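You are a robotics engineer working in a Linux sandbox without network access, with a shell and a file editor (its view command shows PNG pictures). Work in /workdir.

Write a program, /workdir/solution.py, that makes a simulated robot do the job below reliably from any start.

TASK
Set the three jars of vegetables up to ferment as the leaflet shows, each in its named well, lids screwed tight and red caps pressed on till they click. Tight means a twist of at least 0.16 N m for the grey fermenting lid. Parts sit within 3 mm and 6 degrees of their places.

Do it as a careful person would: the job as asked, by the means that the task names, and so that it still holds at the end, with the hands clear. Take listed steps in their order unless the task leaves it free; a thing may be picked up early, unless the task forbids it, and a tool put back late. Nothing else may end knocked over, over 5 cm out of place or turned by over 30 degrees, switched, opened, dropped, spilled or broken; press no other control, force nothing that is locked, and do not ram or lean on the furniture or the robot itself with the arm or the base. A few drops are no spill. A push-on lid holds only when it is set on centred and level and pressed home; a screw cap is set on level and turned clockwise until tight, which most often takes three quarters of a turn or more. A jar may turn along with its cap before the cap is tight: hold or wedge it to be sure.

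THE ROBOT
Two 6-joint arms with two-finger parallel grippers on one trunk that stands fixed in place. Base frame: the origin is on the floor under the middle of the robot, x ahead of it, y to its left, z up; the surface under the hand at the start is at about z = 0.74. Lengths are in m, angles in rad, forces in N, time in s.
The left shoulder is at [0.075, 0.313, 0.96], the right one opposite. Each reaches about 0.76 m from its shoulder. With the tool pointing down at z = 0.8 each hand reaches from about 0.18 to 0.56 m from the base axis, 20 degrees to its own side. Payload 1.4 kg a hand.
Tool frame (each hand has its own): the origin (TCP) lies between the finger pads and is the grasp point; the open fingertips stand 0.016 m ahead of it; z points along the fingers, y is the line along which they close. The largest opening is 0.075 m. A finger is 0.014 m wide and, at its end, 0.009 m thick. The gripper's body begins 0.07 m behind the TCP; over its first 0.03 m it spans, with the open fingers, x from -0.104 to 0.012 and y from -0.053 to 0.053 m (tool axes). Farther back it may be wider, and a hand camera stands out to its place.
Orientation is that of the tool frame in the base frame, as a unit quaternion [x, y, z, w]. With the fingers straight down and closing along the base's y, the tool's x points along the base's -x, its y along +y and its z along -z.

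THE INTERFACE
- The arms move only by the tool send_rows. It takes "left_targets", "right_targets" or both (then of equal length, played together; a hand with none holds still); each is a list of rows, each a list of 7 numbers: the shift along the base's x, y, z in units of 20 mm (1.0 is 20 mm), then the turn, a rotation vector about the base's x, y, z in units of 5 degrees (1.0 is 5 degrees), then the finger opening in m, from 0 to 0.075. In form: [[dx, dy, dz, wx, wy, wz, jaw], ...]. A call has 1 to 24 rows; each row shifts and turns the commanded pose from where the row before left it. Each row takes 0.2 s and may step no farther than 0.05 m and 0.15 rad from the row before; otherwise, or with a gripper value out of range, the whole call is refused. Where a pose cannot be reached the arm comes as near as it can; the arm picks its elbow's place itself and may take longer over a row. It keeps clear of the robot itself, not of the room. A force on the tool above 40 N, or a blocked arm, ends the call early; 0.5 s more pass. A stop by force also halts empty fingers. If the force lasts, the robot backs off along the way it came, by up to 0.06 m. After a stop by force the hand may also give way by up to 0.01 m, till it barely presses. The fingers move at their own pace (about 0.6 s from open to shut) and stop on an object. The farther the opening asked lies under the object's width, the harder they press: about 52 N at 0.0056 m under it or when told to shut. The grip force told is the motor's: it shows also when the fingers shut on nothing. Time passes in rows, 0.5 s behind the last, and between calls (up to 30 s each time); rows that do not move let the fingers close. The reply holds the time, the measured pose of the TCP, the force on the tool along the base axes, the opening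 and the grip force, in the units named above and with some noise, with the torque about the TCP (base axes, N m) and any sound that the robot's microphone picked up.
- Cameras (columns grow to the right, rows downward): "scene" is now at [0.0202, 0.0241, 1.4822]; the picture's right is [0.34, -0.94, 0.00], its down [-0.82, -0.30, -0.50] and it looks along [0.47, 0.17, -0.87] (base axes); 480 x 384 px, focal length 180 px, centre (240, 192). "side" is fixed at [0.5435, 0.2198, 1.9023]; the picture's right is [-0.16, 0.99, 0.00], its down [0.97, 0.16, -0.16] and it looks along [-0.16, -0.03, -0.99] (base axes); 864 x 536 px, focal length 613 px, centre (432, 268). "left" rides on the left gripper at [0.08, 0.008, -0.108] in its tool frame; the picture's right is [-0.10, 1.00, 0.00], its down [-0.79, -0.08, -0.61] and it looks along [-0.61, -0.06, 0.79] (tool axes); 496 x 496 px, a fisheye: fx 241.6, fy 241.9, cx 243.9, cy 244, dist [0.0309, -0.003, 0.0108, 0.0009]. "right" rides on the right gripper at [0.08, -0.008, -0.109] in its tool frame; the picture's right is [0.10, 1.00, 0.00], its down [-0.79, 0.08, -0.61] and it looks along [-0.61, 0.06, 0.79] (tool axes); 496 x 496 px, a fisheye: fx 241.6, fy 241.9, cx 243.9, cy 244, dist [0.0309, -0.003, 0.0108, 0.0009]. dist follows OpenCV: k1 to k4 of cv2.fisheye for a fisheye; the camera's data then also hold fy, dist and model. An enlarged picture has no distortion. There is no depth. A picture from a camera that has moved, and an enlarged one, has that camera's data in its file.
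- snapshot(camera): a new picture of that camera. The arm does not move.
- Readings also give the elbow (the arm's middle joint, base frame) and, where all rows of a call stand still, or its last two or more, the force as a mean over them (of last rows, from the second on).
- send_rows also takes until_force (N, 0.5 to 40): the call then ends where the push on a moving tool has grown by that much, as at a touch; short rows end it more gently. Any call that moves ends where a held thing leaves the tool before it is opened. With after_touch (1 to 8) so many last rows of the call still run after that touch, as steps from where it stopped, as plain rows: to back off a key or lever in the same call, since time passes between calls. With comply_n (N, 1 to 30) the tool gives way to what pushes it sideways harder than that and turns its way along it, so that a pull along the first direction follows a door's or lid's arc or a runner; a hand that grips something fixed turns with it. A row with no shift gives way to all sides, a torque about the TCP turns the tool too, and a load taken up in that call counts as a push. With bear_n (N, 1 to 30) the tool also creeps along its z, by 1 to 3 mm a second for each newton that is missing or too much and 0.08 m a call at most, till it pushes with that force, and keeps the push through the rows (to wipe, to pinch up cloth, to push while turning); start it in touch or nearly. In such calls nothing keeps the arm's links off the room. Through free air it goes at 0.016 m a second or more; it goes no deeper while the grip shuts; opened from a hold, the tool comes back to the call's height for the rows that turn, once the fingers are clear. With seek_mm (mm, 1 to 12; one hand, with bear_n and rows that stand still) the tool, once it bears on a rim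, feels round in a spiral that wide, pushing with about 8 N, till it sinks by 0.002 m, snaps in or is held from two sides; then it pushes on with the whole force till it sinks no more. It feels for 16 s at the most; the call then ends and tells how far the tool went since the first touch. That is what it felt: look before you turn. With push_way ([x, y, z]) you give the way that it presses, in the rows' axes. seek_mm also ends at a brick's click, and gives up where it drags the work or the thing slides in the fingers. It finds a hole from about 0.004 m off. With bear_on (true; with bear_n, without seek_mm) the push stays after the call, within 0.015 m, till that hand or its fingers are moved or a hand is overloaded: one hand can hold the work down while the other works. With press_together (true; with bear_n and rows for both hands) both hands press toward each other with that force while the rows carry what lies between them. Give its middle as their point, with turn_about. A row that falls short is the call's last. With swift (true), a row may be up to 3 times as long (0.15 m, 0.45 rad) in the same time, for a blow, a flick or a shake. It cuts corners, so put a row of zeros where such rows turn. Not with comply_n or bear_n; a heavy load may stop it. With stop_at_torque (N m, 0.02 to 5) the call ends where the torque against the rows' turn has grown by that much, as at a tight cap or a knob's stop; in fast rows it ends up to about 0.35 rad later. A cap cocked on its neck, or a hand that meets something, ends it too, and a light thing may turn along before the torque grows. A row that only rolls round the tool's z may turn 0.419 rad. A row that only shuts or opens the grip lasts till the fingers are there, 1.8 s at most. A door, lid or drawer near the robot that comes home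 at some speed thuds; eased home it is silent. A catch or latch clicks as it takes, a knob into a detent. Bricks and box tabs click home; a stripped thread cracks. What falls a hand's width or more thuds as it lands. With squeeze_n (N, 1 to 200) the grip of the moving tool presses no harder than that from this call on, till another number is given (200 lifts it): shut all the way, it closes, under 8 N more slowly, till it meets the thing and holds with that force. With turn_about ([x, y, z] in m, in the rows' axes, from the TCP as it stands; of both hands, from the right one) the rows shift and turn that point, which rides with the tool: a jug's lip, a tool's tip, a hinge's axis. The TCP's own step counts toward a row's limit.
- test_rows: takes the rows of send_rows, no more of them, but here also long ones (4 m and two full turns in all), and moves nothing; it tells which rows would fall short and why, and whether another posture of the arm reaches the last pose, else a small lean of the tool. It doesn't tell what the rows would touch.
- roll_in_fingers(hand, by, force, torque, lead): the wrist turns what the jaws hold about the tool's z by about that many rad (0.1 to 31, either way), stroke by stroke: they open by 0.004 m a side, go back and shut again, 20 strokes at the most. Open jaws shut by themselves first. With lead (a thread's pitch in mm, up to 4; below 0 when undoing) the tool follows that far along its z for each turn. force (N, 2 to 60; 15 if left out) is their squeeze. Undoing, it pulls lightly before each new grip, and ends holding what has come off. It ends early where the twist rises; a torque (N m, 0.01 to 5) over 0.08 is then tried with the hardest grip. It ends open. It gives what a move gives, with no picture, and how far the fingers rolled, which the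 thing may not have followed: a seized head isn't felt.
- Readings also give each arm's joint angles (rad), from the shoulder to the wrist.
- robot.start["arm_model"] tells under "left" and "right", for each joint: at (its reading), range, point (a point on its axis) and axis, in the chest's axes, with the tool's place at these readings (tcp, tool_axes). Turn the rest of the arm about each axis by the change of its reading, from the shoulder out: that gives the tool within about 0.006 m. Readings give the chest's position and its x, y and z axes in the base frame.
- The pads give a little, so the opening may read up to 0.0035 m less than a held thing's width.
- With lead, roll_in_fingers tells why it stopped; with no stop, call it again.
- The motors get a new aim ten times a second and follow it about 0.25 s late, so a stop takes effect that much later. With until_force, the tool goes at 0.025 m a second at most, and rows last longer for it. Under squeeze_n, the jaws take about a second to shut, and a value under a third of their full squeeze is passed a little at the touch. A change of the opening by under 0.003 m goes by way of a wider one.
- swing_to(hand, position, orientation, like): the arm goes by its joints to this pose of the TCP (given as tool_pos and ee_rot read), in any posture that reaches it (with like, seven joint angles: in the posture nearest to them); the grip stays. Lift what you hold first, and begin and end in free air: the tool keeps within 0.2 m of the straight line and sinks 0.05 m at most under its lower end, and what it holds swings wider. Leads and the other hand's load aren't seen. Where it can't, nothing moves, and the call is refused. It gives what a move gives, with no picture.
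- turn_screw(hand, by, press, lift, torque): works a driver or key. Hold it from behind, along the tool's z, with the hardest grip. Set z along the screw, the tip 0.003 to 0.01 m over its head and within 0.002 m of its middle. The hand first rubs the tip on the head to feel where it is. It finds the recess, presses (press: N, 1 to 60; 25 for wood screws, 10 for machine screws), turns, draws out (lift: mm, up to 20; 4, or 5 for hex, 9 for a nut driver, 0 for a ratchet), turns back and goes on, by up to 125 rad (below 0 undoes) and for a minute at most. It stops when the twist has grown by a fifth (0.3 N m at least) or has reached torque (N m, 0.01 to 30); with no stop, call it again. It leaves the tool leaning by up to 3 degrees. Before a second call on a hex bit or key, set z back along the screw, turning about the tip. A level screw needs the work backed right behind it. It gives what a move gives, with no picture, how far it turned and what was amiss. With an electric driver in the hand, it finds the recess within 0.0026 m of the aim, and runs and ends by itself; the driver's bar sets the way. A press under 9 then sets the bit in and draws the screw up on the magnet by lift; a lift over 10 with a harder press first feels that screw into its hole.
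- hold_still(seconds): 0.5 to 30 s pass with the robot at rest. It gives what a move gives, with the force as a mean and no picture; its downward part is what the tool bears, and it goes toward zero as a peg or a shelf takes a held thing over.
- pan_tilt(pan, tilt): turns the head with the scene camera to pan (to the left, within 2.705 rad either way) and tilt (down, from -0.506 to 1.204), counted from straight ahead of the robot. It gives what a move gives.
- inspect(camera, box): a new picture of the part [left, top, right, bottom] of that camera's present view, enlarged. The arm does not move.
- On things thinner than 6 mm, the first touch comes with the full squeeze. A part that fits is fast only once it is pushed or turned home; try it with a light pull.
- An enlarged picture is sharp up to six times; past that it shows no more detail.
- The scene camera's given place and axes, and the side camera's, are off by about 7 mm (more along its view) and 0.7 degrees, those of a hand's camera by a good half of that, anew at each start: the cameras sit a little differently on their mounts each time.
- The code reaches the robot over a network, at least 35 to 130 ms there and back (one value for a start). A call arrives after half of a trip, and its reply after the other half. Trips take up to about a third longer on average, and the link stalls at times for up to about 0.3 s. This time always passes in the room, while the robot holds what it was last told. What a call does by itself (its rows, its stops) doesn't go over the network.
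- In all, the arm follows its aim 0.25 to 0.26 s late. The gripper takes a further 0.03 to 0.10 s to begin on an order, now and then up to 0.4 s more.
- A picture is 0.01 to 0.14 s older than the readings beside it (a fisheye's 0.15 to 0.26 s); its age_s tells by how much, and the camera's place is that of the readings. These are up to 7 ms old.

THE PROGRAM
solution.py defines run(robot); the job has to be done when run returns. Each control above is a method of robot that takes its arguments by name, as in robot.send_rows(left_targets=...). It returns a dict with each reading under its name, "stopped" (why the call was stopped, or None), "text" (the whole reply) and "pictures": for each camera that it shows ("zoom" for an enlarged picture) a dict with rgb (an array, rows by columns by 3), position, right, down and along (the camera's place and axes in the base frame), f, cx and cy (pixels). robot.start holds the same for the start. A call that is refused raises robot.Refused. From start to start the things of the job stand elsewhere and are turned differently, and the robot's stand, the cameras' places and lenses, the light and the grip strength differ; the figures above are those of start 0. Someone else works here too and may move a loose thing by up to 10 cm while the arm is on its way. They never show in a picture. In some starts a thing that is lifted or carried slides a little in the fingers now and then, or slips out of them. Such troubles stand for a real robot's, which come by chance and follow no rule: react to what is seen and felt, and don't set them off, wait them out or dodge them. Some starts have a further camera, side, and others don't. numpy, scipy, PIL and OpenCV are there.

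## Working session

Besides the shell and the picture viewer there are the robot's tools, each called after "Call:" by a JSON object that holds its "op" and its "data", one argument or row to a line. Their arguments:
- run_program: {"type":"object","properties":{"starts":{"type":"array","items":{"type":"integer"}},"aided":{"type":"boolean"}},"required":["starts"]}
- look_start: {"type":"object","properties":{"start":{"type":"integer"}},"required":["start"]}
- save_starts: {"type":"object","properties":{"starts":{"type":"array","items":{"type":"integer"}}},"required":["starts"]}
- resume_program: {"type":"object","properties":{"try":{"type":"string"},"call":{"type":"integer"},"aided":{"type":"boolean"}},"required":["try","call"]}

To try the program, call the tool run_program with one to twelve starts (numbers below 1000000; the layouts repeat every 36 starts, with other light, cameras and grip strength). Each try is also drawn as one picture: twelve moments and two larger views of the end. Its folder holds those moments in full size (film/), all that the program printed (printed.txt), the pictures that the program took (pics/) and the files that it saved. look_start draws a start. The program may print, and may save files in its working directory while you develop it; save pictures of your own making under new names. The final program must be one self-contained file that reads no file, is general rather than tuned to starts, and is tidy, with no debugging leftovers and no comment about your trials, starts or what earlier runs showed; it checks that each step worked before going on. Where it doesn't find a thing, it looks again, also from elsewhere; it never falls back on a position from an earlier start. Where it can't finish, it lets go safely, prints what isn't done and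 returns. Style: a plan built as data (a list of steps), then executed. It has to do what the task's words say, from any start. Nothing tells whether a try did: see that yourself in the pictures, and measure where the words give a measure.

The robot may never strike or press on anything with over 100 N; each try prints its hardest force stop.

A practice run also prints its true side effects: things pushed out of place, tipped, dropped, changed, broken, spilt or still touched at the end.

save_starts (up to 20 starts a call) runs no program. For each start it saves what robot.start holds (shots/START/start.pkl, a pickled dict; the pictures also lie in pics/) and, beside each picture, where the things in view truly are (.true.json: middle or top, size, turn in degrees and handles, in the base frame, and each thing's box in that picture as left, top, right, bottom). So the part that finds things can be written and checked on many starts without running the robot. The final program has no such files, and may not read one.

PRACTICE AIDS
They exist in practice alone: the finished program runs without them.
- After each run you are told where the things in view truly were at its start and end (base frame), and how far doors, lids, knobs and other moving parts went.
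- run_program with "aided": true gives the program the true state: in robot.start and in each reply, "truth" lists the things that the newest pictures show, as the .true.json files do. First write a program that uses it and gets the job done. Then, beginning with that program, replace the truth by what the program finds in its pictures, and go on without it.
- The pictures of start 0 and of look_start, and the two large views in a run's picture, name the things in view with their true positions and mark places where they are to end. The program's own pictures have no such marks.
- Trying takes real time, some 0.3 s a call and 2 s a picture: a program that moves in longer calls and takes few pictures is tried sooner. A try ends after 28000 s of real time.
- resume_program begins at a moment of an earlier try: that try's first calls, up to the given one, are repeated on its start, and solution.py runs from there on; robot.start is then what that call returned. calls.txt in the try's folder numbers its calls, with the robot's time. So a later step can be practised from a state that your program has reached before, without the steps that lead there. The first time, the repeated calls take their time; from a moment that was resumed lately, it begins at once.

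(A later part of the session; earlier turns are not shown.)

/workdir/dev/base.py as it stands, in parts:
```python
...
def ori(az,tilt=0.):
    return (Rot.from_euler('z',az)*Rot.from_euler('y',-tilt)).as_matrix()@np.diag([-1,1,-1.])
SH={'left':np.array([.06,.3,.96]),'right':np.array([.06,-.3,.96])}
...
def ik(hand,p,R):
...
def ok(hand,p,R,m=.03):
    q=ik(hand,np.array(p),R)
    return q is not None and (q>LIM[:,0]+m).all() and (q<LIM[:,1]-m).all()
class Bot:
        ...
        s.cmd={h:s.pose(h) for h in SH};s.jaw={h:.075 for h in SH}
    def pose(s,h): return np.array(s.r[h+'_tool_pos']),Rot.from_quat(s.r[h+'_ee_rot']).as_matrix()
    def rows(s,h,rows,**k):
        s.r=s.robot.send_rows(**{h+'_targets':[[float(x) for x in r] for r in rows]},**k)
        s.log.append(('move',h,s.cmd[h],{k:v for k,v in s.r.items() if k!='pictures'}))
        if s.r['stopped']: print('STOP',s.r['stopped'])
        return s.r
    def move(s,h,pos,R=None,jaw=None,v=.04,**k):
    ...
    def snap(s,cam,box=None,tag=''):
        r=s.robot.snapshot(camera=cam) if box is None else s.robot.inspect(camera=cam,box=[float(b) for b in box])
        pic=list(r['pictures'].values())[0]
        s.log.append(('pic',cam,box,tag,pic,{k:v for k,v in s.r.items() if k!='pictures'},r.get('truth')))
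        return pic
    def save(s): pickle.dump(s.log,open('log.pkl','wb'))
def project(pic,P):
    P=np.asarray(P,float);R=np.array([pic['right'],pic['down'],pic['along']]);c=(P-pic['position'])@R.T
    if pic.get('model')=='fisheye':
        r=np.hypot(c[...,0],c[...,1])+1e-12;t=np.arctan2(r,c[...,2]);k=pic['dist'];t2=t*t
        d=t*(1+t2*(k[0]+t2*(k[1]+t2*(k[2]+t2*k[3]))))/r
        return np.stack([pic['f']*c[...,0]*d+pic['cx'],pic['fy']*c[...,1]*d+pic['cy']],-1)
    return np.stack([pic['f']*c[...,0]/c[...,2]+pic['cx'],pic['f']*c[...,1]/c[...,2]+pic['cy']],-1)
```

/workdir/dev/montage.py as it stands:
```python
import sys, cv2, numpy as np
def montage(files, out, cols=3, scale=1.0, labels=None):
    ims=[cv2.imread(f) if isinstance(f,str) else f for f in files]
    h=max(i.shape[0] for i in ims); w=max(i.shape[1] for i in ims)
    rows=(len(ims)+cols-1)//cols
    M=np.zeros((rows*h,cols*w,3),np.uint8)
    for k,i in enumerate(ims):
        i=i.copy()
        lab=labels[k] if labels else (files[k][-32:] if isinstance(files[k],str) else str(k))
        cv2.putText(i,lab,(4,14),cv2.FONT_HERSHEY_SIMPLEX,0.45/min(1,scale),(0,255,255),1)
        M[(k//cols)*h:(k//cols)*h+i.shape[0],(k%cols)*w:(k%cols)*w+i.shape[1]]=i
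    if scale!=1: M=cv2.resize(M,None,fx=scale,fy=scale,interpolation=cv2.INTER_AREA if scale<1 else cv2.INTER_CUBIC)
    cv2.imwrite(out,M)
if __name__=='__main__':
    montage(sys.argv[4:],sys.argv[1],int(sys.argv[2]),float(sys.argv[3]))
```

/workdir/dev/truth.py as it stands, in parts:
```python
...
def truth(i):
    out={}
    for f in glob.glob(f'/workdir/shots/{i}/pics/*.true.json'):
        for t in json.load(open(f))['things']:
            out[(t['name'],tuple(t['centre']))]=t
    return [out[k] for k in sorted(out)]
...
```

View /workdir/dev/m.png

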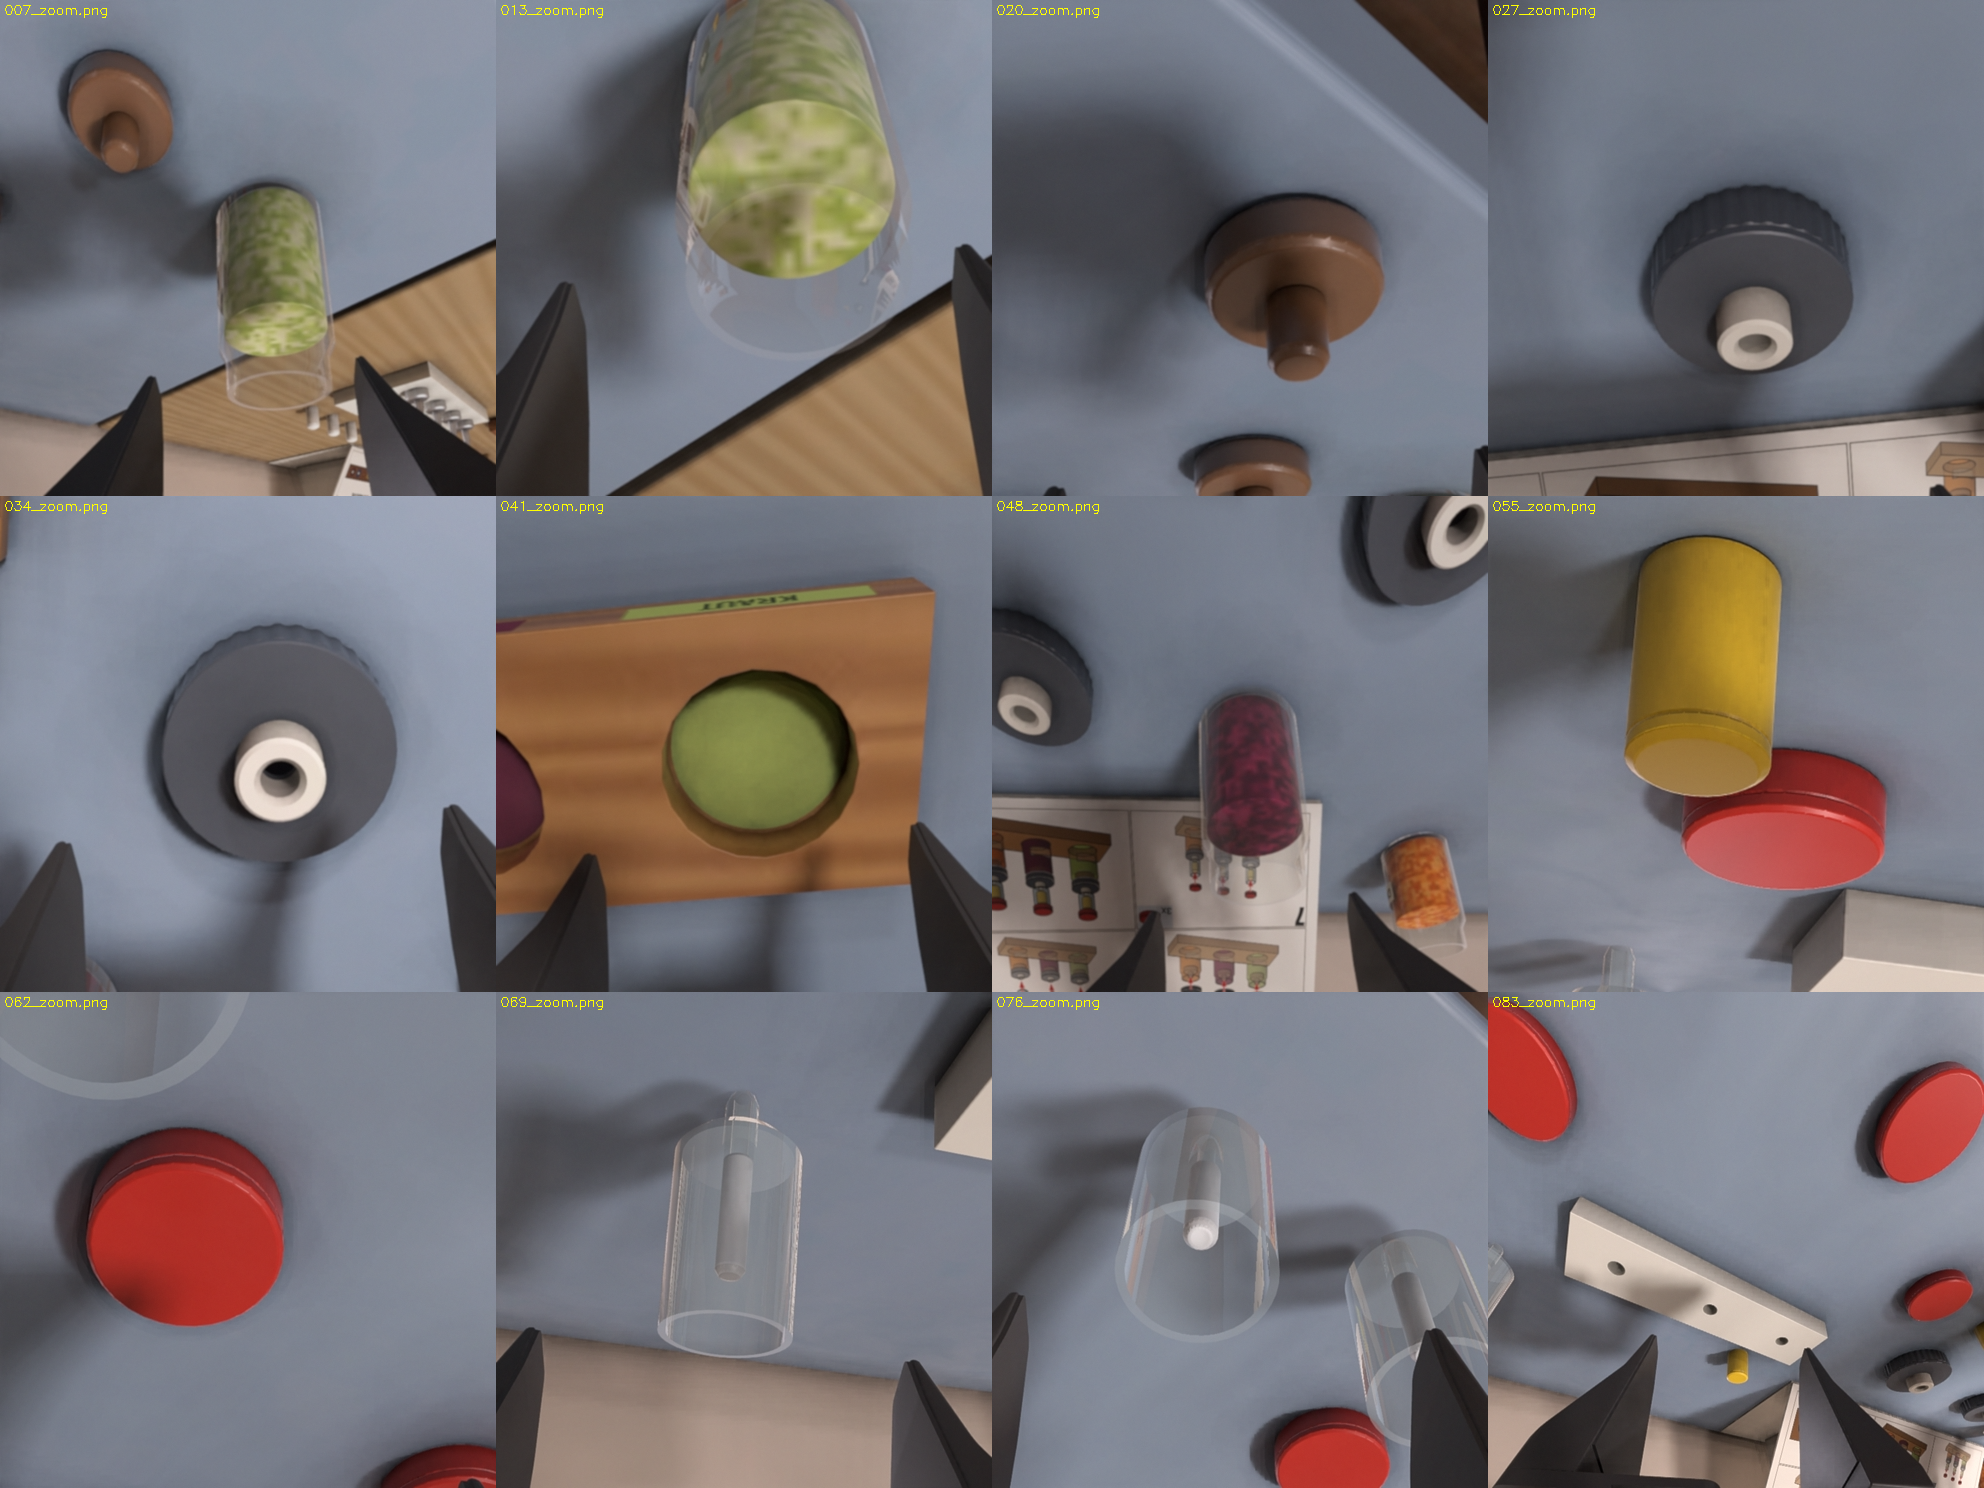

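```bash
cd /workdir; cat > dev/vis0.py <<'EOF'
import numpy as np, cv2, json, glob, os, pickle
from scipy.spatial.transform import Rotation as Rot
np.set_printoptions(precision=4,suppress=True,linewidth=170)
def rot(w): return Rot.from_rotvec(w).as_matrix()
def load(f):
    d=json.load(open(f[:-4]+'.json'));d['rgb']=cv2.imread(f)[:,:,::-1].copy();return d
class View:
    def __init__(s,pic):
        s.pic=pic;s.rgb=pic['rgb'];s.img=cv2.GaussianBlur(s.rgb.astype(np.float32),(0,0),.7)
        s.R=Rot.from_matrix(np.array([pic['right'],pic['down'],pic['along']]).T).as_matrix();s.p=np.array(pic['position'],float)
        s.f=np.array([pic['f'],pic.get('fy',pic['f'])]);s.c=np.array([pic['cx'],pic['cy']])-.5*OFF;s.k=pic.get('dist') if pic.get('model')=='fisheye' else None
    def pix(s,c):
        if s.k is None: return c[...,:2]/np.maximum(c[...,2:],1e-3)*s.f+s.c
        r=np.hypot(c[...,0],c[...,1])+1e-12;t=np.arctan2(r,c[...,2]);t2=t*t;k=s.k
        return c[...,:2]*(t*(1+t2*(k[0]+t2*(k[1]+t2*(k[2]+t2*k[3]))))/r)[...,None]*s.f+s.c
    def project(s,P): return s.pix((np.asarray(P)-s.p)@s.R)
    def ray(s,u):
        x=(np.asarray(u,float)-s.c)/s.f
        if s.k is None: d=np.concatenate([x,np.ones(x.shape[:-1]+(1,))],-1)
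        else:
            r=np.linalg.norm(x,axis=-1,keepdims=True)+1e-12;t=r.copy();k=s.k
            for _ in range(8): t2=t*t;t=r/(1+t2*(k[0]+t2*(k[1]+t2*(k[2]+t2*k[3]))))
            d=np.concatenate([x/r*np.sin(t),np.cos(t)],-1)
        return d/np.linalg.norm(d,axis=-1,keepdims=True)@s.R.T
OFF=1
# parts: (name, profile mm, opaque, crease vertices, skip vertices)
SHAPES={
 'cap':[('b',[(20.5,0),(20.5,10.8),(19.3,12)],1,(),())],
 'float':[('b',[(10.5,0),(10.5,29),(9.5,30)],1,(),())],
 'weight':[('b',[(20.5,0),(20.5,9.5),(19,11)],1,(),()),('k',[(7,11),(7,28.5),(5.5,30)],1,(),(0,))],
 'lid':[('b',[(29.5,0),(29,16)],1,(1,),()),('g',[(10.5,16),(10.5,27),(9.5,28)],1,(),()),('h',[(5.5,28)],0,(0,),())],
 'jar':[('c',[(25,3),(25,72)],1,(),()),('r',[(26,105)],0,(0,),()),('ri',[(23,105)],0,(0,),())],
 'well':[('r',[(31,28)],0,(0,),())],
 'airlock':[('c',[(17,18),(17,68)],0,(1,),()),('ri',[(15,68)],0,(0,),()),('t',[(3.7,20),(3.7,51),(2.7,52)],1,(),()),('s',[(4,0),(4,18)],0,(),(0,1))],
}
def contour(kind,eye,step=.002,shapes=SHAPES):
    """points, tangents (object frame), part index, vertex weights"""
    rho=max(np.hypot(eye[0],eye[1]),1e-6);a0=np.arctan2(eye[1],eye[0]);out=[]
    for pi,(name,prof,opq,crease,skip) in enumerate(shapes[kind]):
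        pr=np.array(prof,float)*1e-3;n=len(pr)
        psi=[np.pi*(eye[2]<pr[0,1])]
        for k in range(n-1):
            nr,nz=pr[k+1,1]-pr[k,1],pr[k,0]-pr[k+1,0]
            psi.append(np.arccos(np.clip((pr[k,0]-nz*(eye[2]-pr[k,1])/nr)/rho,-1,1)))
        psi.append(np.pi*(eye[2]>pr[-1,1]))
        for k in range(n):
            lo,hi=sorted(psi[k:k+2])
            if k in crease: lo=0
            m=int((hi-lo)*pr[k,0]/min(step,pr[k,0]/4)+.5)
            if m and k not in skip:
                a=lo+(hi-lo)*(np.arange(m)+.5)/m;a=a0+np.r_[a,-a]
                out.append(np.c_[pr[k,0]*np.cos(a),pr[k,0]*np.sin(a),0*a+pr[k,1],-np.sin(a),np.cos(a),0*a,0*a+pi,0*a+k])
            if k<n-1 and 0<psi[k+1]<np.pi:
                d=pr[k+1]-pr[k];m=int(np.hypot(*d)/step)
                for sg in(-1,1):
                    if m:
                        t=(np.arange(m)+.5)/m;a=a0+sg*psi[k+1];r=pr[k,0]+t*d[0];dn=d/np.hypot(*d)
                        out.append(np.c_[r*np.cos(a),r*np.sin(a),pr[k,1]+t*d[1],0*t+dn[0]*np.cos(a),0*t+dn[0]*np.sin(a),0*t+dn[1],0*t+pi,k+t])
    o=np.concatenate(out);keep=np.ones(len(o),bool)
    for pi,(name,prof,opq,crease,skip) in enumerate(shapes[kind]):
        if opq: keep&=~(hides(o[:,:3],eye,prof[0][0]*1e-3-.0003,prof[0][1]*1e-3+.0003,prof[-1][1]*1e-3-.0003)&(o[:,6]!=pi))
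    return o[keep]
def hides(X,eye,r,z0,z1):
    d=eye-X;a=(d[:,:2]**2).sum(1)+1e-12;b=(X[:,:2]*d[:,:2]).sum(1);c=(X[:,:2]**2).sum(1)-r*r
    D=b*b-a*c;q=np.sqrt(np.maximum(D,0));dz=np.where(abs(d[:,2])<1e-9,1e-9,d[:,2])
    ta,tb=(z0-X[:,2])/dz,(z1-X[:,2])/dz
    return (D>0)&(np.maximum(np.maximum((-b-q)/a,np.minimum(ta,tb)),0)<np.minimum(np.minimum((-b+q)/a,np.maximum(ta,tb)),1))
def edges(v,u,n,L,sig):
    s=np.arange(-L-1,L+1.01,.5);t=np.c_[-n[:,1],n[:,0]];prof=0
    for o in(-1,0,1):
        g=(u+o*t)[:,None]+s[None,:,None]*n[:,None];g=g.astype(np.float32)
        prof=prof+cv2.remap(v.img,g[...,0],g[...,1],cv2.INTER_CUBIC,borderMode=cv2.BORDER_REPLICATE)/3
    G=np.linalg.norm(prof[:,2:]-prof[:,:-2],axis=2);s=s[1:-1]
    pk=(G[:,1:-1]>=G[:,:-2])&(G[:,1:-1]>G[:,2:])
    sc=np.where(pk,np.sqrt(G[:,1:-1])*np.exp(-.5*(s[1:-1]/sig)**2),0);j=sc.argmax(1)+1;i=np.arange(len(u))
    a,b,c=G[i,j-1],G[i,j],G[i,j+1]
    return s[j]+.25*np.clip((a-c)/(a-2*b+c-1e-9),-1,1),np.where(sc.max(1)>0,b,0)
def normals(v,X,T):
    u=v.project(X);t=v.project(X+1e-4*T)-u;t/=np.linalg.norm(t,axis=1,keepdims=True)+1e-12
    return u,np.c_[-t[:,1],t[:,0]]
def gripmask(v):
    """rough mask of own gripper + fisheye border, in raw fisheye"""
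    pass
KIND={'jar':'jar','weight':'weight','airlock':'airlock','float':'float','lid':'lid','cap':'cap'}
def things(start):
    from truth import truth
    out=[]
    for t in truth(start):
        k=t['name'].split()[-1];c=np.array([*t['centre'][:2],.74])
        if k=='stand':
            u=np.array([np.cos(np.radians(t['yaw'])),np.sin(np.radians(t['yaw'])),0]);out+=[('well',c+j*.1*u) for j in(-1,0,1)]
        elif t['tilt']<5: out.append((k,c))
    return out
def draw(v,objs,scale=1):
    im=cv2.resize(v.rgb[:,:,::-1],None,fx=scale,fy=scale,interpolation=cv2.INTER_CUBIC)
    for k,c in objs:
        o=contour(k,v.p-c)
        for x,y in (v.project(o[:,:3]+c)+.5)*scale-.5:
            if abs(x)<5000 and abs(y)<5000: cv2.circle(im,(int(x*16+8),int(y*16+8)),12,(0,255,0),-1,cv2.LINE_AA,4)
    return im
EOF
cd dev; python3 - <<'EOF'
from vis0 import *
from montage import montage
O=things(0)
fs=sorted(glob.glob('../runs/004_start0/pics/*_left.png'))[1:3]+sorted(glob.glob('../runs/004_start4/pics/*_right.png'))[2:4]
montage([draw(View(load(f)),things(0 if 'start0' in f else 4),1.5) for f in fs],'m.png',2)
EOF
```

```text
(no output)
```

View /workdir/dev/m.png

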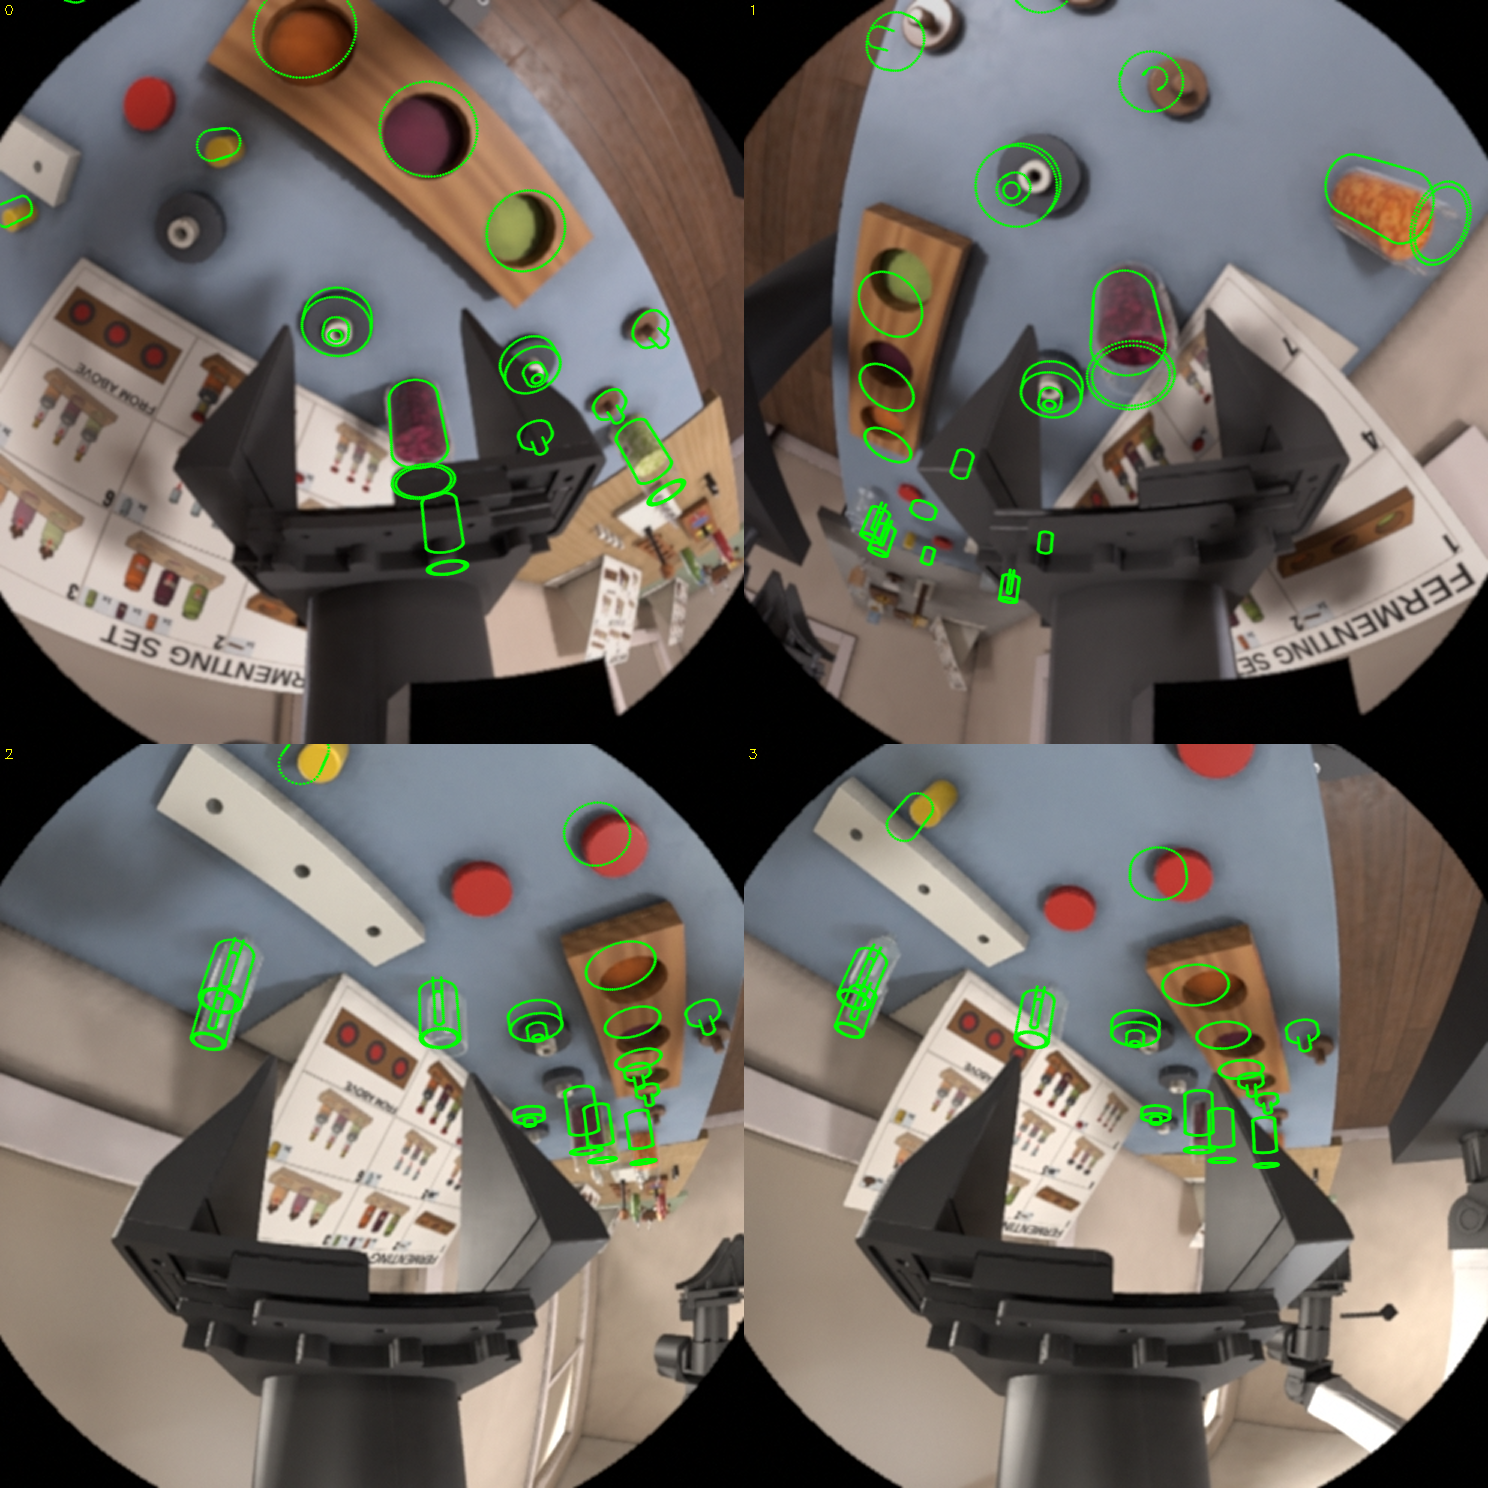

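```bash
cd /workdir; cat >> dev/base.py <<'EOF'
def fk(hand,q):
    s=1 if hand=='right' else -1
    a=s*q[0];u=np.array([np.cos(a),np.sin(a),0]);v=np.array([-u[1],u[0],0]);k=np.array([0,0,1.])
    e=q[1]+q[2]-np.arctan2(.06,.245);pitch=q[1]+q[2]+q[3]-np.pi/2;yaw=s*(np.pi/2-q[4]);roll=s*q[5]
    d=np.cos(pitch)*u-np.sin(pitch)*k
    W=SH[hand]+.02*u+.264*(np.sin(q[1])*u+np.cos(q[1])*k)+np.hypot(.245,.06)*(np.sin(e)*u+np.cos(e)*k)+.074*d
    z=np.cos(yaw)*d+np.sin(yaw)*v;x0=-np.sin(pitch)*u-np.cos(pitch)*k;y0=np.cross(z,x0)
    x=np.cos(roll)*x0+np.sin(roll)*y0
    return W+.1663*z+.0439*x,np.c_[x,np.cross(z,x),z]
def slim(b):
    b.log=[l[:4]+({k:v for k,v in l[4].items() if k!='rgb'},)+l[5:] if l[0]=='pic' else l for l in b.log];b.save()
EOF
cat > solution.py <<'EOF'
import sys; sys.path.insert(0,'/workdir/dev')
from base import *
def run(robot):
    b=Bot(robot);h='left'
    c=np.array([t['centre'] for t in robot.start['truth'] if 'stand' in t['name']][0])
    def go(p,R,tag):
        b.move(h,p,R,v=.03);robot.hold_still(seconds=.5) if 0 else b.rows(h,[[0]*6+[b.jaw[h]]]*2);b.snap(h,tag=tag)
    p=np.array([c[0]+.06,c[1]+.04,.90]);R=ori(np.arctan2(p[1]-.3,p[0]-.06))
    go(p,R,'home');q=ik(h,p,R)
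    for j in range(6):
        st=np.radians([1,1,1,1.5,1.5,2.5][j])
        for d in (1,2,3,2,1,0,-1,-2,-3,-2,-1,0):
            q2=q.copy();q2[j]+=d*st;go(*fk(h,q2),f'j{j}')
    rng=np.random.default_rng(1);n=0
    while n<24:
        p=np.array([c[0]+rng.uniform(-.05,.15),c[1]+rng.uniform(-.1,.25),rng.uniform(.90,.98)])
        a=np.arctan2(p[1]-SH[h][1],p[0]-.06);tilt=rng.choice([0,0,.3,.6])
        R=ori(a+(rng.uniform(-1.5,1.5) if tilt==0 else rng.uniform(-.4,.4)),tilt)
        if not ok(h,p,R,.1): continue
        n+=1;go(p,R,'rand')
    for w in (.06,.04,.02,.0,.075):
        b.jaw[h]=w;b.rows(h,[[0]*6+[w]]*4);b.snap(h,tag='jaw');b.snap(h,[144,164,344,364],tag='jawz')
    slim(b)
EOF
cd dev; python3 -c "
from base import *
p,R=np.array([.4,.2,.9]),ori(.7,.4)
for h in SH: a,B=fk(h,ik(h,p,R)) if h=='left' else fk(h,ik(h,p-[0,.3,0],R));print(a,abs(B-R).max())"
```

```text
[0.4 0.2 0.9] 2.7755575615628914e-16
[ 0.4 -0.1  0.9] 1.1102230246251565e-16
```

Call:
{"op": "run_program", "data": {
  "starts": [0,4],
  "aided": true
}}

```text
start 0: the program ran to its end; ended at 227 s after 306 calls; force stops 0; side effects: none; picture: runs/007_start0/film.png
truly, at the start (base frame, m): fermenting jar stand middle [0.338, 0.232, 0.754], turned -90.0 degrees; kraut jar middle [0.372, 0.684, 0.792], turned 65.0 degrees; stoneware weight middle [0.375, 0.594, 0.755], turned 148.0 degrees; clear airlock middle [0.309, -0.095, 0.774], turned 45.0 degrees; yellow airlock float middle [0.397, -0.249, 0.755], turned -13.0 degrees; beet jar middle [0.522, 0.399, 0.792], turned 68.0 degrees; stoneware weight middle [0.289, 0.529, 0.755], turned 125.0 degrees; clear airlock middle [0.316, -0.159, 0.774], turned 129.0 degrees; yellow airlock float middle [0.432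, 0.127, 0.755], turned -102.0 degrees; carrot jar middle [0.642, 0.575, 0.792], turned 41.0 degrees; stoneware weight middle [0.468, 0.557, 0.755], turned 64.0 degrees; clear airlock middle [0.573, -0.242, 0.774], turned -21.0 degrees; yellow airlock float middle [0.588, -0.035, 0.755], turned -3.0 degrees; grey fermenting lid middle [0.413, 0.455, 0.754], turned 118.0 degrees; red airlock cap middle [0.383, -0.057, 0.746], turned -39.0 degrees; grey fermenting lid middle [0.499, 0.284, 0.754], turned -137.0 degrees
truly, at the end (base frame, m): fermenting jar stand middle [0.338, 0.232, 0.754], turned -90.0 degrees; kraut jar middle [0.372, 0.684, 0.792], turned 65.0 degrees; stoneware weight middle [0.375, 0.594, 0.755], turned 148.0 degrees; clear airlock middle [0.309, -0.095, 0.774], turned 45.0 degrees; yellow airlock float middle [0.397, -0.249, 0.755], turned -13.0 degrees; beet jar middle [0.522, 0.399, 0.792], turned 68.0 degrees; stoneware weight middle [0.289, 0.529, 0.755], turned 125.0 degrees; clear airlock middle [0.316, -0.159, 0.774], turned 129.0 degrees; yellow airlock float middle [0.432, 0.127, 0.755], turned -102.0 degrees; carrot jar middle [0.642, 0.575, 0.792], turned 41.0 degrees; stoneware weight middle [0.468, 0.557, 0.755], turned 64.0 degrees; clear airlock middle [0.573, -0.242, 0.774], turned -21.0 degrees; yellow airlock float middle [0.588, -0.035, 0.755], turned -3.0 degrees; grey fermenting lid middle [0.413, 0.455, 0.754], turned 118.0 degrees; red airlock cap middle [0.383, -0.057, 0.746], turned -39.0 degrees; grey fermenting lid middle [0.499, 0.284, 0.754], turned -137.0 degrees

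start 4: the program ran to its end; ended at 221 s after 306 calls; force stops 0; side effects: none; picture: runs/007_start4/film.png
truly, at the start (base frame, m): fermenting jar stand middle [0.37, 0.165, 0.754], turned -90.0 degrees; kraut jar middle [0.462, 0.512, 0.792], turned 173.0 degrees; stoneware weight middle [0.372, 0.364, 0.755], turned 78.0 degrees; clear airlock middle [0.529, 0.026, 0.774], turned -43.0 degrees; yellow airlock float middle [0.302, -0.2, 0.755], turned -74.0 degrees; beet jar middle [0.476, 0.401, 0.792], turned 146.0 degrees; stoneware weight middle [0.278, 0.228, 0.755], turned 104.0 degrees; clear airlock middle [0.7, -0.105, 0.774], turned 41.0 degrees; yellow airlock float middle [0.386, -0.285, 0.755], turned -20.0 degrees; carrot jar middle [0.384, 0.607, 0.792], turned 141.0 degrees; stoneware weight middle [0.358, 0.465, 0.755], turned -120.0 degrees; clear airlock middle [0.628, -0.128, 0.774], turned 144.0 degrees; yellow airlock float middle [0.465, -0.188, 0.755], turned 137.0 degrees; grey fermenting lid middle [0.588, 0.46, 0.754], turned -177.0 degrees; red airlock cap middle [0.356, -0.048, 0.746], turned -8.0 degrees; grey fermenting lid middle [0.473, 0.141, 0.754], turned -109.0 degrees
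truly, at the end (base frame, m): fermenting jar stand middle [0.37, 0.165, 0.754], turned -90.0 degrees; kraut jar middle [0.462, 0.512, 0.792], turned 173.0 degrees; stoneware weight middle [0.372, 0.364, 0.755], turned 78.0 degrees; clear airlock middle [0.529, 0.026, 0.774], turned -43.0 degrees; yellow airlock float middle [0.302, -0.2, 0.755], turned -74.0 degrees; beet jar middle [0.476, 0.401, 0.792], turned 146.0 degrees; stoneware weight middle [0.278, 0.228, 0.755], turned 104.0 degrees; clear airlock middle [0.7, -0.105, 0.774], turned 41.0 degrees; yellow airlock float middle [0.386, -0.285, 0.755], turned -20.0 degrees; carrot jar middle [0.384, 0.607, 0.792], turned 141.0 degrees; stoneware weight middle [0.358, 0.465, 0.755], turned -120.0 degrees; clear airlock middle [0.628, -0.128, 0.774], turned 144.0 degrees; yellow airlock float middle [0.465, -0.188, 0.755], turned 137.0 degrees; grey fermenting lid middle [0.588, 0.46, 0.754], turned -177.0 degrees; red airlock cap middle [0.356, -0.048, 0.746], turned -8.0 degrees; grey fermenting lid middle [0.473, 0.141, 0.754], turned -109.0 degrees
```

```bash
cd /workdir/dev; cat >> vis0.py <<'EOF'
def oriented(v,blur):
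    g=v.img;gx=cv2.Sobel(g,-1,1,0)/8;gy=cv2.Sobel(g,-1,0,1)/8
    a,b,c=(gx*gx).sum(2),(gx*gy).sum(2),(gy*gy).sum(2);m=a+c;w=1/(m+9.)
    return cv2.GaussianBlur(np.dstack([(a-c)*w,2*b*w]),(0,0),blur)
def visible(v,X,Rt=None):
    c=(X-v.p)@v.R;d=c/np.linalg.norm(c,axis=1,keepdims=True);u=v.pix(c);h,w=v.rgb.shape[:2]
    okk=(u[:,0]>4)&(u[:,0]<w-5)&(u[:,1]>4)&(u[:,1]<h-5)&(d[:,2]>.45)
    if v.mask is not None:
        uu=np.clip(u,0,[w-1,h-1]).astype(int);okk&=v.mask[uu[:,1],uu[:,0]]==0
    return okk
def model(v,objs,px=3,shapes=SHAPES):
    X=[];T=[];I=[]
    for i,(k,c) in enumerate(objs):
        d=np.linalg.norm(c-v.p)
        if d>.55: continue
        o=contour(k,v.p-c,px*d/v.f[0],shapes);P=o[:,:3]+c;keep=visible(v,P)
        if k=='airlock' and v.k is not None: keep&=o[:,6]!=1
        if k=='jar' and v.k is not None: keep&=o[:,6]==0
        for j,(k2,c2) in enumerate(objs):
            if j!=i and k2 in('jar','lid','weight','float','cap'):
                pr=shapes[k2][0][1];keep&=~hides(P-c2,v.p-c2,pr[0][0]*1e-3+.002,0,pr[-1][1]*1e-3+.002)
        X.append(P[keep]);T.append(o[keep,3:6]);I.append(np.c_[0*o[keep,6]+i,o[keep,6:]])
    return np.concatenate(X),np.concatenate(T),np.concatenate(I)
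def jac(v,X):
    c=(X-v.p)@v.R;u=v.pix(c)
    D=np.stack([(v.pix(c+1e-6*v.R[k])-u)/1e-6 for k in range(3)],-1)
    return u,D
def coarse(v,objs,pivot,span=8,step=1.):
    X,T,I=model(v,objs,5);u,n=normals(v,X,T);O=oriented(v,2.5)
    g=np.radians(np.arange(-span,span+.1,step));W=np.stack(np.meshgrid(g,g,g,indexing='ij'),-1).reshape(-1,3)
    _,D=jac(v,X);J=np.stack([np.einsum('nij,nj->ni',D,-np.cross(e,X-pivot)) for e in np.eye(3)],-1)
    U=(u[None]+np.einsum('nij,mj->mni',J,W)).astype(np.float32)
    S=cv2.remap(O,U[...,0],U[...,1],cv2.INTER_NEAREST)
    sc=(S[...,0]*(n[:,0]**2-n[:,1]**2)+S[...,1]*2*n[:,0]*n[:,1]).mean(1)
    Q=rot(W[sc.argmax()]);v.R=Q@v.R;v.p=pivot+Q@(v.p-pivot);return sc.max()
def pnp(v,objs,sched=((8,5),(6,4),(5,3),(4,2),(3,1.5),(3,1),(2,1),(2,1)),shapes=SHAPES):
    for L,sig in sched:
        X,T,I=model(v,objs,3,shapes);u,n=normals(v,X,T);r,g=edges(v,u,n,L,sig)
        _,D=jac(v,X);a=np.einsum('ni,nij->nj',n,D);J=np.c_[-a,-np.cross(X-v.p,a)]
        x=np.zeros(6);w0=g*g/(g*g+64)
        for _ in range(4):
            e=r-J@x;w=w0/(1+(e/(sig*.5))**2)**2
            x=np.linalg.solve(J.T@(w[:,None]*J)+np.diag([1e4]*3+[1e2]*3),J.T@(w*r))
        v.p=v.p+x[:3];v.R=rot(x[3:])@v.R
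    return (w0*(abs(e)<1)).mean(),len(e)
def handmask(h):
    m=np.zeros((496,496),np.uint8)
    P=np.array([(190,205),(205,335),(300,335),(300,196),(318,200),(410,290),(390,400),(340,420),(380,496),(170,496),(110,330),(105,300),(165,220)])
    if h=='right': P=np.array([(496-x,y) for x,y in P])
    cv2.fillPoly(m,[P],1);return m
View.mask=None
def solve_run(d,start,skip=('jaw','jawz'),shapes=SHAPES,only=None):
    log=[l for l in pickle.load(open(d+'/log.pkl','rb')) if l[0]=='pic'];fs=sorted(glob.glob(d+'/pics/*.png'))[4:];out=[];O=things(start)
    for l,f in zip(log,fs):
        if l[3] in skip or l[2] is not None: continue
        v=View(load(f));v.mask=handmask(l[1]);h=l[1];R0,p0=v.R.copy(),v.p.copy();tcp=np.array(l[5][h+'_tool_pos'])
        best=None
        for pv in (v.p.copy(),tcp):
            v.R,v.p=R0.copy(),p0.copy();sc=coarse(v,O,pv);q=pnp(v,O,shapes=shapes)
            if best is None or q[0]>best[0][0]: best=(q,v.R,v.p)
        q,v.R,v.p=best
        out.append(dict(f=f,tag=l[3],h=h,q=np.delete(l[5][h+'_joint angles'],2),R0=R0,p0=p0,R=v.R,p=v.p,tcp=tcp,Rt=Rot.from_quat(l[5][h+'_ee_rot']).as_matrix(),fit=q))
    return out
EOF
cat > t1.py <<'EOF'
from vis0 import *
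import sys
from montage import montage
for st in (0,4):
    out=solve_run(f'../runs/007_start{st}',st);pickle.dump(out,open(f'pnp{st}.pkl','wb'))
    if st==0:
      for o in out:
        Q=o['R']@o['R0'].T;w=np.degrees(Rot.from_matrix(Q).as_rotvec());dt=o['p']+Q@(o['tcp']-o['p0'])-o['tcp']
        j=int(o['tag'][1]) if o['tag'][0]=='j' else 0
        print(o['tag'],'%7.2f'%np.degrees(o['q'][j]),'rot(tool)',np.round(o['Rt'].T@w,2),'tcp',np.round(dt*1e3,1),'%.2f %d'%o['fit'])
EOF
time python3 t1.py
```

```text
home    4.93 rot(tool) [-0.29  1.65 -0.77] tcp [-4.3 -3.  12.1] 0.67 709
j0    5.79 rot(tool) [-0.25  1.58 -0.93] tcp [-3.9 -1.6 11.7] 0.65 711
j0    6.82 rot(tool) [-0.45  1.86 -1.19] tcp [-2.9 -3.1 12.1] 0.64 697
j0    7.79 rot(tool) [-0.26  1.63 -0.91] tcp [-3.7 -0.9 11.8] 0.62 671
j0    6.70 rot(tool) [-0.57  1.94 -0.95] tcp [-3.3 -4.7 12.2] 0.64 686
j0    5.90 rot(tool) [-0.34  1.65 -0.69] tcp [-4.2 -3.7 11.9] 0.64 706
j0    4.70 rot(tool) [-0.44  1.94 -0.87] tcp [-3.6 -4.8 12.3] 0.65 712
j0    3.78 rot(tool) [-0.48  1.92 -0.91] tcp [-3.1 -5.1 12.4] 0.66 714
j0    2.69 rot(tool) [-0.33  1.76 -0.78] tcp [-3.9 -4.1 12.5] 0.67 697
j0    1.72 rot(tool) [-0.37  1.88 -0.83] tcp [-3.4 -5.4 12.6] 0.64 682
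j0    2.58 rot(tool) [-0.43  1.88 -1.21] tcp [-2.9 -3.4 12.1] 0.67 692
j0    3.50 rot(tool) [-0.43  1.92 -1.21] tcp [-3.1 -3.3 12.3] 0.68 706
j0    4.53 rot(tool) [-0.49  1.91 -1.17] tcp [-2.8 -3.2 12.1] 0.66 720
j1   26.87 rot(tool) [-0.31  1.61 -0.96] tcp [-4.  -1.6 12.4] 0.66 714
j1   28.07 rot(tool) [-0.32  1.77 -1.07] tcp [-3.2 -2.7 13. ] 0.68 719
j1   29.11 rot(tool) [-0.39  1.75 -1.16] tcp [-2.2 -3.6 13. ] 0.65 714
j1   28.48 rot(tool) [-0.34  1.92 -1.16] tcp [-2.3 -3.3 12.3] 0.65 718
j1   27.50 rot(tool) [-0.24  1.63 -0.84] tcp [-4.1 -2.2 11.4] 0.66 710
j1   26.59 rot(tool) [-0.33  1.74 -0.93] tcp [-3.9 -2.9 11.4] 0.67 706
j1   25.61 rot(tool) [-0.48  2.09 -1.07] tcp [-3.1 -3.9 11.6] 0.67 712
j1   24.81 rot(tool) [-0.46  2.08 -1.11] tcp [-3.7 -4.  11.5] 0.66 711
j1   23.38 rot(tool) [-0.44  2.1  -1.13] tcp [-4.1 -3.7 11.4] 0.66 721
j1   24.12 rot(tool) [-0.37  1.88 -1.  ] tcp [-4.4 -3.7 12.5] 0.63 716
j1   25.10 rot(tool) [-0.37  1.75 -0.85] tcp [-4.4 -3.2 12.4] 0.67 712
j1   26.13 rot(tool) [-0.26  1.66 -0.82] tcp [-3.9 -2.5 12. ] 0.67 707
j2   91.62 rot(tool) [-0.39  1.86 -0.99] tcp [-3.5 -4.  12.4] 0.66 715
j2   92.59 rot(tool) [-0.28  1.64 -0.81] tcp [-3.9 -2.7 11.9] 0.66 709
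j2   93.51 rot(tool) [-0.34  1.63 -0.96] tcp [-2.4 -3.3 12.7] 0.65 700
j2   92.30 rot(tool) [-0.33  1.69 -1.12] tcp [-2.4 -3.6 13.1] 0.65 714
j2   91.67 rot(tool) [-0.28  1.65 -0.92] tcp [-3.8 -2.1 11.8] 0.66 714
j2   90.70 rot(tool) [-0.29  1.69 -0.79] tcp [-4.3 -2.8 11.7] 0.66 710
j2   89.32 rot(tool) [-0.39  1.82 -1.08] tcp [-3.4 -4.  12.4] 0.65 705
j2   88.69 rot(tool) [-0.39  2.04 -1.08] tcp [-3.9 -3.9 12.1] 0.67 702
j2   87.61 rot(tool) [-0.5   2.07 -1.  ] tcp [-4.  -4.6 11.8] 0.65 694
j2   88.52 rot(tool) [-0.35  1.97 -1.07] tcp [-4.2 -3.1 12.2] 0.64 702
j2   89.21 rot(tool) [-0.52  1.92 -1.03] tcp [-3.  -4.6 12. ] 0.66 704
j2   90.41 rot(tool) [-0.49  1.91 -1.01] tcp [-3.3 -4.5 12.2] 0.66 713
j3   64.69 rot(tool) [-0.3   1.54 -0.93] tcp [-3.1 -2.9 12.5] 0.68 723
j3   66.00 rot(tool) [-0.37  1.68 -1.13] tcp [-1.7 -3.9 12.5] 0.66 726
j3   67.32 rot(tool) [-0.39  1.71 -1.13] tcp [-0.9 -3.9 12.6] 0.64 707
j3   66.81 rot(tool) [-0.23  1.64 -0.99] tcp [-3.2 -2.8 13.2] 0.64 709
j3   65.20 rot(tool) [-0.29  1.64 -0.86] tcp [-3.7 -2.7 12.2] 0.67 721
j3   63.48 rot(tool) [-0.42  1.92 -0.96] tcp [-3.8 -3.9 12.3] 0.65 718
j3   62.40 rot(tool) [-0.44  1.92 -1.06] tcp [-4.4 -3.9 12.7] 0.65 709
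j3   60.39 rot(tool) [-0.38  2.03 -1.12] tcp [-4.4 -3.1 11.8] 0.66 697
j3   59.19 rot(tool) [-0.33  2.13 -0.93] tcp [-4.7 -2.8 12.1] 0.66 689
j3   59.70 rot(tool) [-0.29  1.73 -0.8 ] tcp [-4.8 -2.6 11.3] 0.67 692
j3   61.02 rot(tool) [-0.44  1.96 -1.11] tcp [-3.2 -3.8 11.5] 0.66 698
j3   62.62 rot(tool) [-0.43  1.86 -1.15] tcp [-2.8 -3.8 11.7] 0.67 710
j4   90.93 rot(tool) [-0.34  1.88 -1.02] tcp [-3.2 -4.5 12. ] 0.68 717
j4   92.48 rot(tool) [-0.29  1.76 -0.96] tcp [-3.3 -4.3 12.2] 0.67 722
j4   93.79 rot(tool) [-0.3   1.92 -0.9 ] tcp [-3.1 -4.9 12. ] 0.65 721
j4   93.62 rot(tool) [-0.5   1.85 -1.  ] tcp [-3.  -3.9 11.9] 0.65 721
j4   91.79 rot(tool) [-0.45  1.56 -0.79] tcp [-4.1 -2.8 11.6] 0.66 718
j4   90.53 rot(tool) [-0.57  1.87 -1.07] tcp [-2.8 -3.7 12.3] 0.68 716
j4   89.21 rot(tool) [-0.55  1.83 -1.13] tcp [-3.  -3.  12.6] 0.65 707
j4   87.38 rot(tool) [-0.59  1.92 -1.03] tcp [-3.4 -3.1 12.4] 0.63 698
j4   86.12 rot(tool) [-0.43  1.5  -0.93] tcp [-3.6 -0.6 11.8] 0.61 687
j4   86.52 rot(tool) [-0.23  1.55 -0.91] tcp [-3.5 -1.4 12.1] 0.61 686
j4   88.01 rot(tool) [-0.25  1.61 -0.88] tcp [-3.9 -2.3 11.9] 0.64 703
j4   89.38 rot(tool) [-0.35  1.87 -1.03] tcp [-3.1 -4.3 12.5] 0.65 710
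j5    1.89 rot(tool) [-0.46  1.85 -1.01] tcp [-2.6 -4.6 12.2] 0.68 714
j5    4.53 rot(tool) [-0.51  1.79 -1.03] tcp [-2.7 -4.3 12.4] 0.65 701
j5    6.88 rot(tool) [-0.4   1.54 -0.72] tcp [-3.6 -3.3 11.8] 0.66 687
j5    5.50 rot(tool) [-0.33  1.61 -0.86] tcp [-3.6 -2.8 11.7] 0.66 694
j5    2.92 rot(tool) [-0.43  1.81 -1.02] tcp [-3.  -4.2 12.1] 0.69 715
j5    0.57 rot(tool) [-0.41  1.85 -1.09] tcp [-3.  -4.5 12.5] 0.65 714
j5   -1.89 rot(tool) [-0.31  1.77 -1.13] tcp [-3.5 -4.2 12.3] 0.63 702
j5   -4.41 rot(tool) [-0.29  1.88 -1.15] tcp [-2.9 -4.2 12.1] 0.64 693
j5   -6.99 rot(tool) [-0.16  1.92 -1.16] tcp [-2.9 -3.8 12.1] 0.64 689
j5   -5.39 rot(tool) [-0.24  1.89 -1.11] tcp [-3.1 -3.7 12.2] 0.62 693
j5   -2.98 rot(tool) [-0.34  1.92 -1.01] tcp [-3.2 -4.4 11.9] 0.65 701
j5   -0.40 rot(tool) [-0.35  1.9  -0.92] tcp [-3.2 -4.2 12.3] 0.65 710
rand  -27.90 rot(tool) [-0.05  2.25 -1.74] tcp [ -7.  -10.8   3.6] 0.68 648
rand  -20.68 rot(tool) [-0.57  2.07 -1.1 ] tcp [ -5.6 -13.5   3.4] 0.65 631
rand  -18.28 rot(tool) [-0.28  2.61 -0.87] tcp [-3.8 -8.4  5. ] 0.69 577
rand    4.30 rot(tool) [-0.26  1.72 -1.3 ] tcp [-3.7 -2.7 12.3] 0.64 713
rand   16.50 rot(tool) [-0.76  1.75 -1.01] tcp [-3.7 -2.5 11.1] 0.60 660
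rand   28.82 rot(tool) [ 2.61  2.58 -1.11] tcp [ 4.   1.9 13.8] 0.62 420
rand  -15.81 rot(tool) [-0.82  1.99 -0.89] tcp [ -1.9 -11.3   8. ] 0.71 606
rand   -7.62 rot(tool) [-0.55  1.72 -0.79] tcp [-0.8 -2.9 12. ] 0.69 406
rand  -10.49 rot(tool) [-1.78  1.6  -0.69] tcp [ 4.5 -5.2 11.4] 0.71 431
rand   -7.62 rot(tool) [-1.65  1.53 -1.02] tcp [ 3.1 -3.1 11.5] 0.70 510
rand  -21.20 rot(tool) [-1.22  2.01 -0.95] tcp [ 3.4 -4.6 11.2] 0.70 478
rand   27.79 rot(tool) [-1.4   1.79 -0.81] tcp [-8.2 -1.6  6.8] 0.58 665
rand   13.92 rot(tool) [-0.65  1.73 -0.48] tcp [-11.6  -1.5   3.7] 0.63 652
rand  -20.91 rot(tool) [-0.4   1.65 -0.99] tcp [ 1.  -6.1 10.6] 0.67 622
rand  -23.20 rot(tool) [ 0.36  1.49 -0.91] tcp [-0.4 -8.   9.7] 0.64 675
rand    4.18 rot(tool) [-0.42  1.92 -0.65] tcp [-10.8  -5.4   3.5] 0.74 490
rand  -24.58 rot(tool) [ 0.25  1.71 -1.84] tcp [-9.4 -8.9  4.3] 0.63 705
rand   14.21 rot(tool) [-0.68  1.68 -1.13] tcp [-12.7   0.6   3.5] 0.67 343
rand   15.70 rot(tool) [-0.42  2.73 -1.26] tcp [-6.5  0.5  8.4] 0.57 576
rand   24.92 rot(tool) [-0.29  2.14 -1.23] tcp [-3.9 -0.3 11.5] 0.59 662
rand   -8.08 rot(tool) [-0.53  2.33 -1.03] tcp [-7.1 -8.2  4. ] 0.71 566
rand    4.70 rot(tool) [-0.35  2.47 -1.29] tcp [-9.9 -0.8  4.2] 0.69 396
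rand   14.50 rot(tool) [ 0.6   1.94 -1.14] tcp [-4.2  0.5 11.1] 0.59 596
rand   -9.11 rot(tool) [ 0.47  1.51 -0.96] tcp [-4.2 -3.9 10.1] 0.63 646
real	4m52.381s
user	3m35.379s
sys	1m20.199s
```

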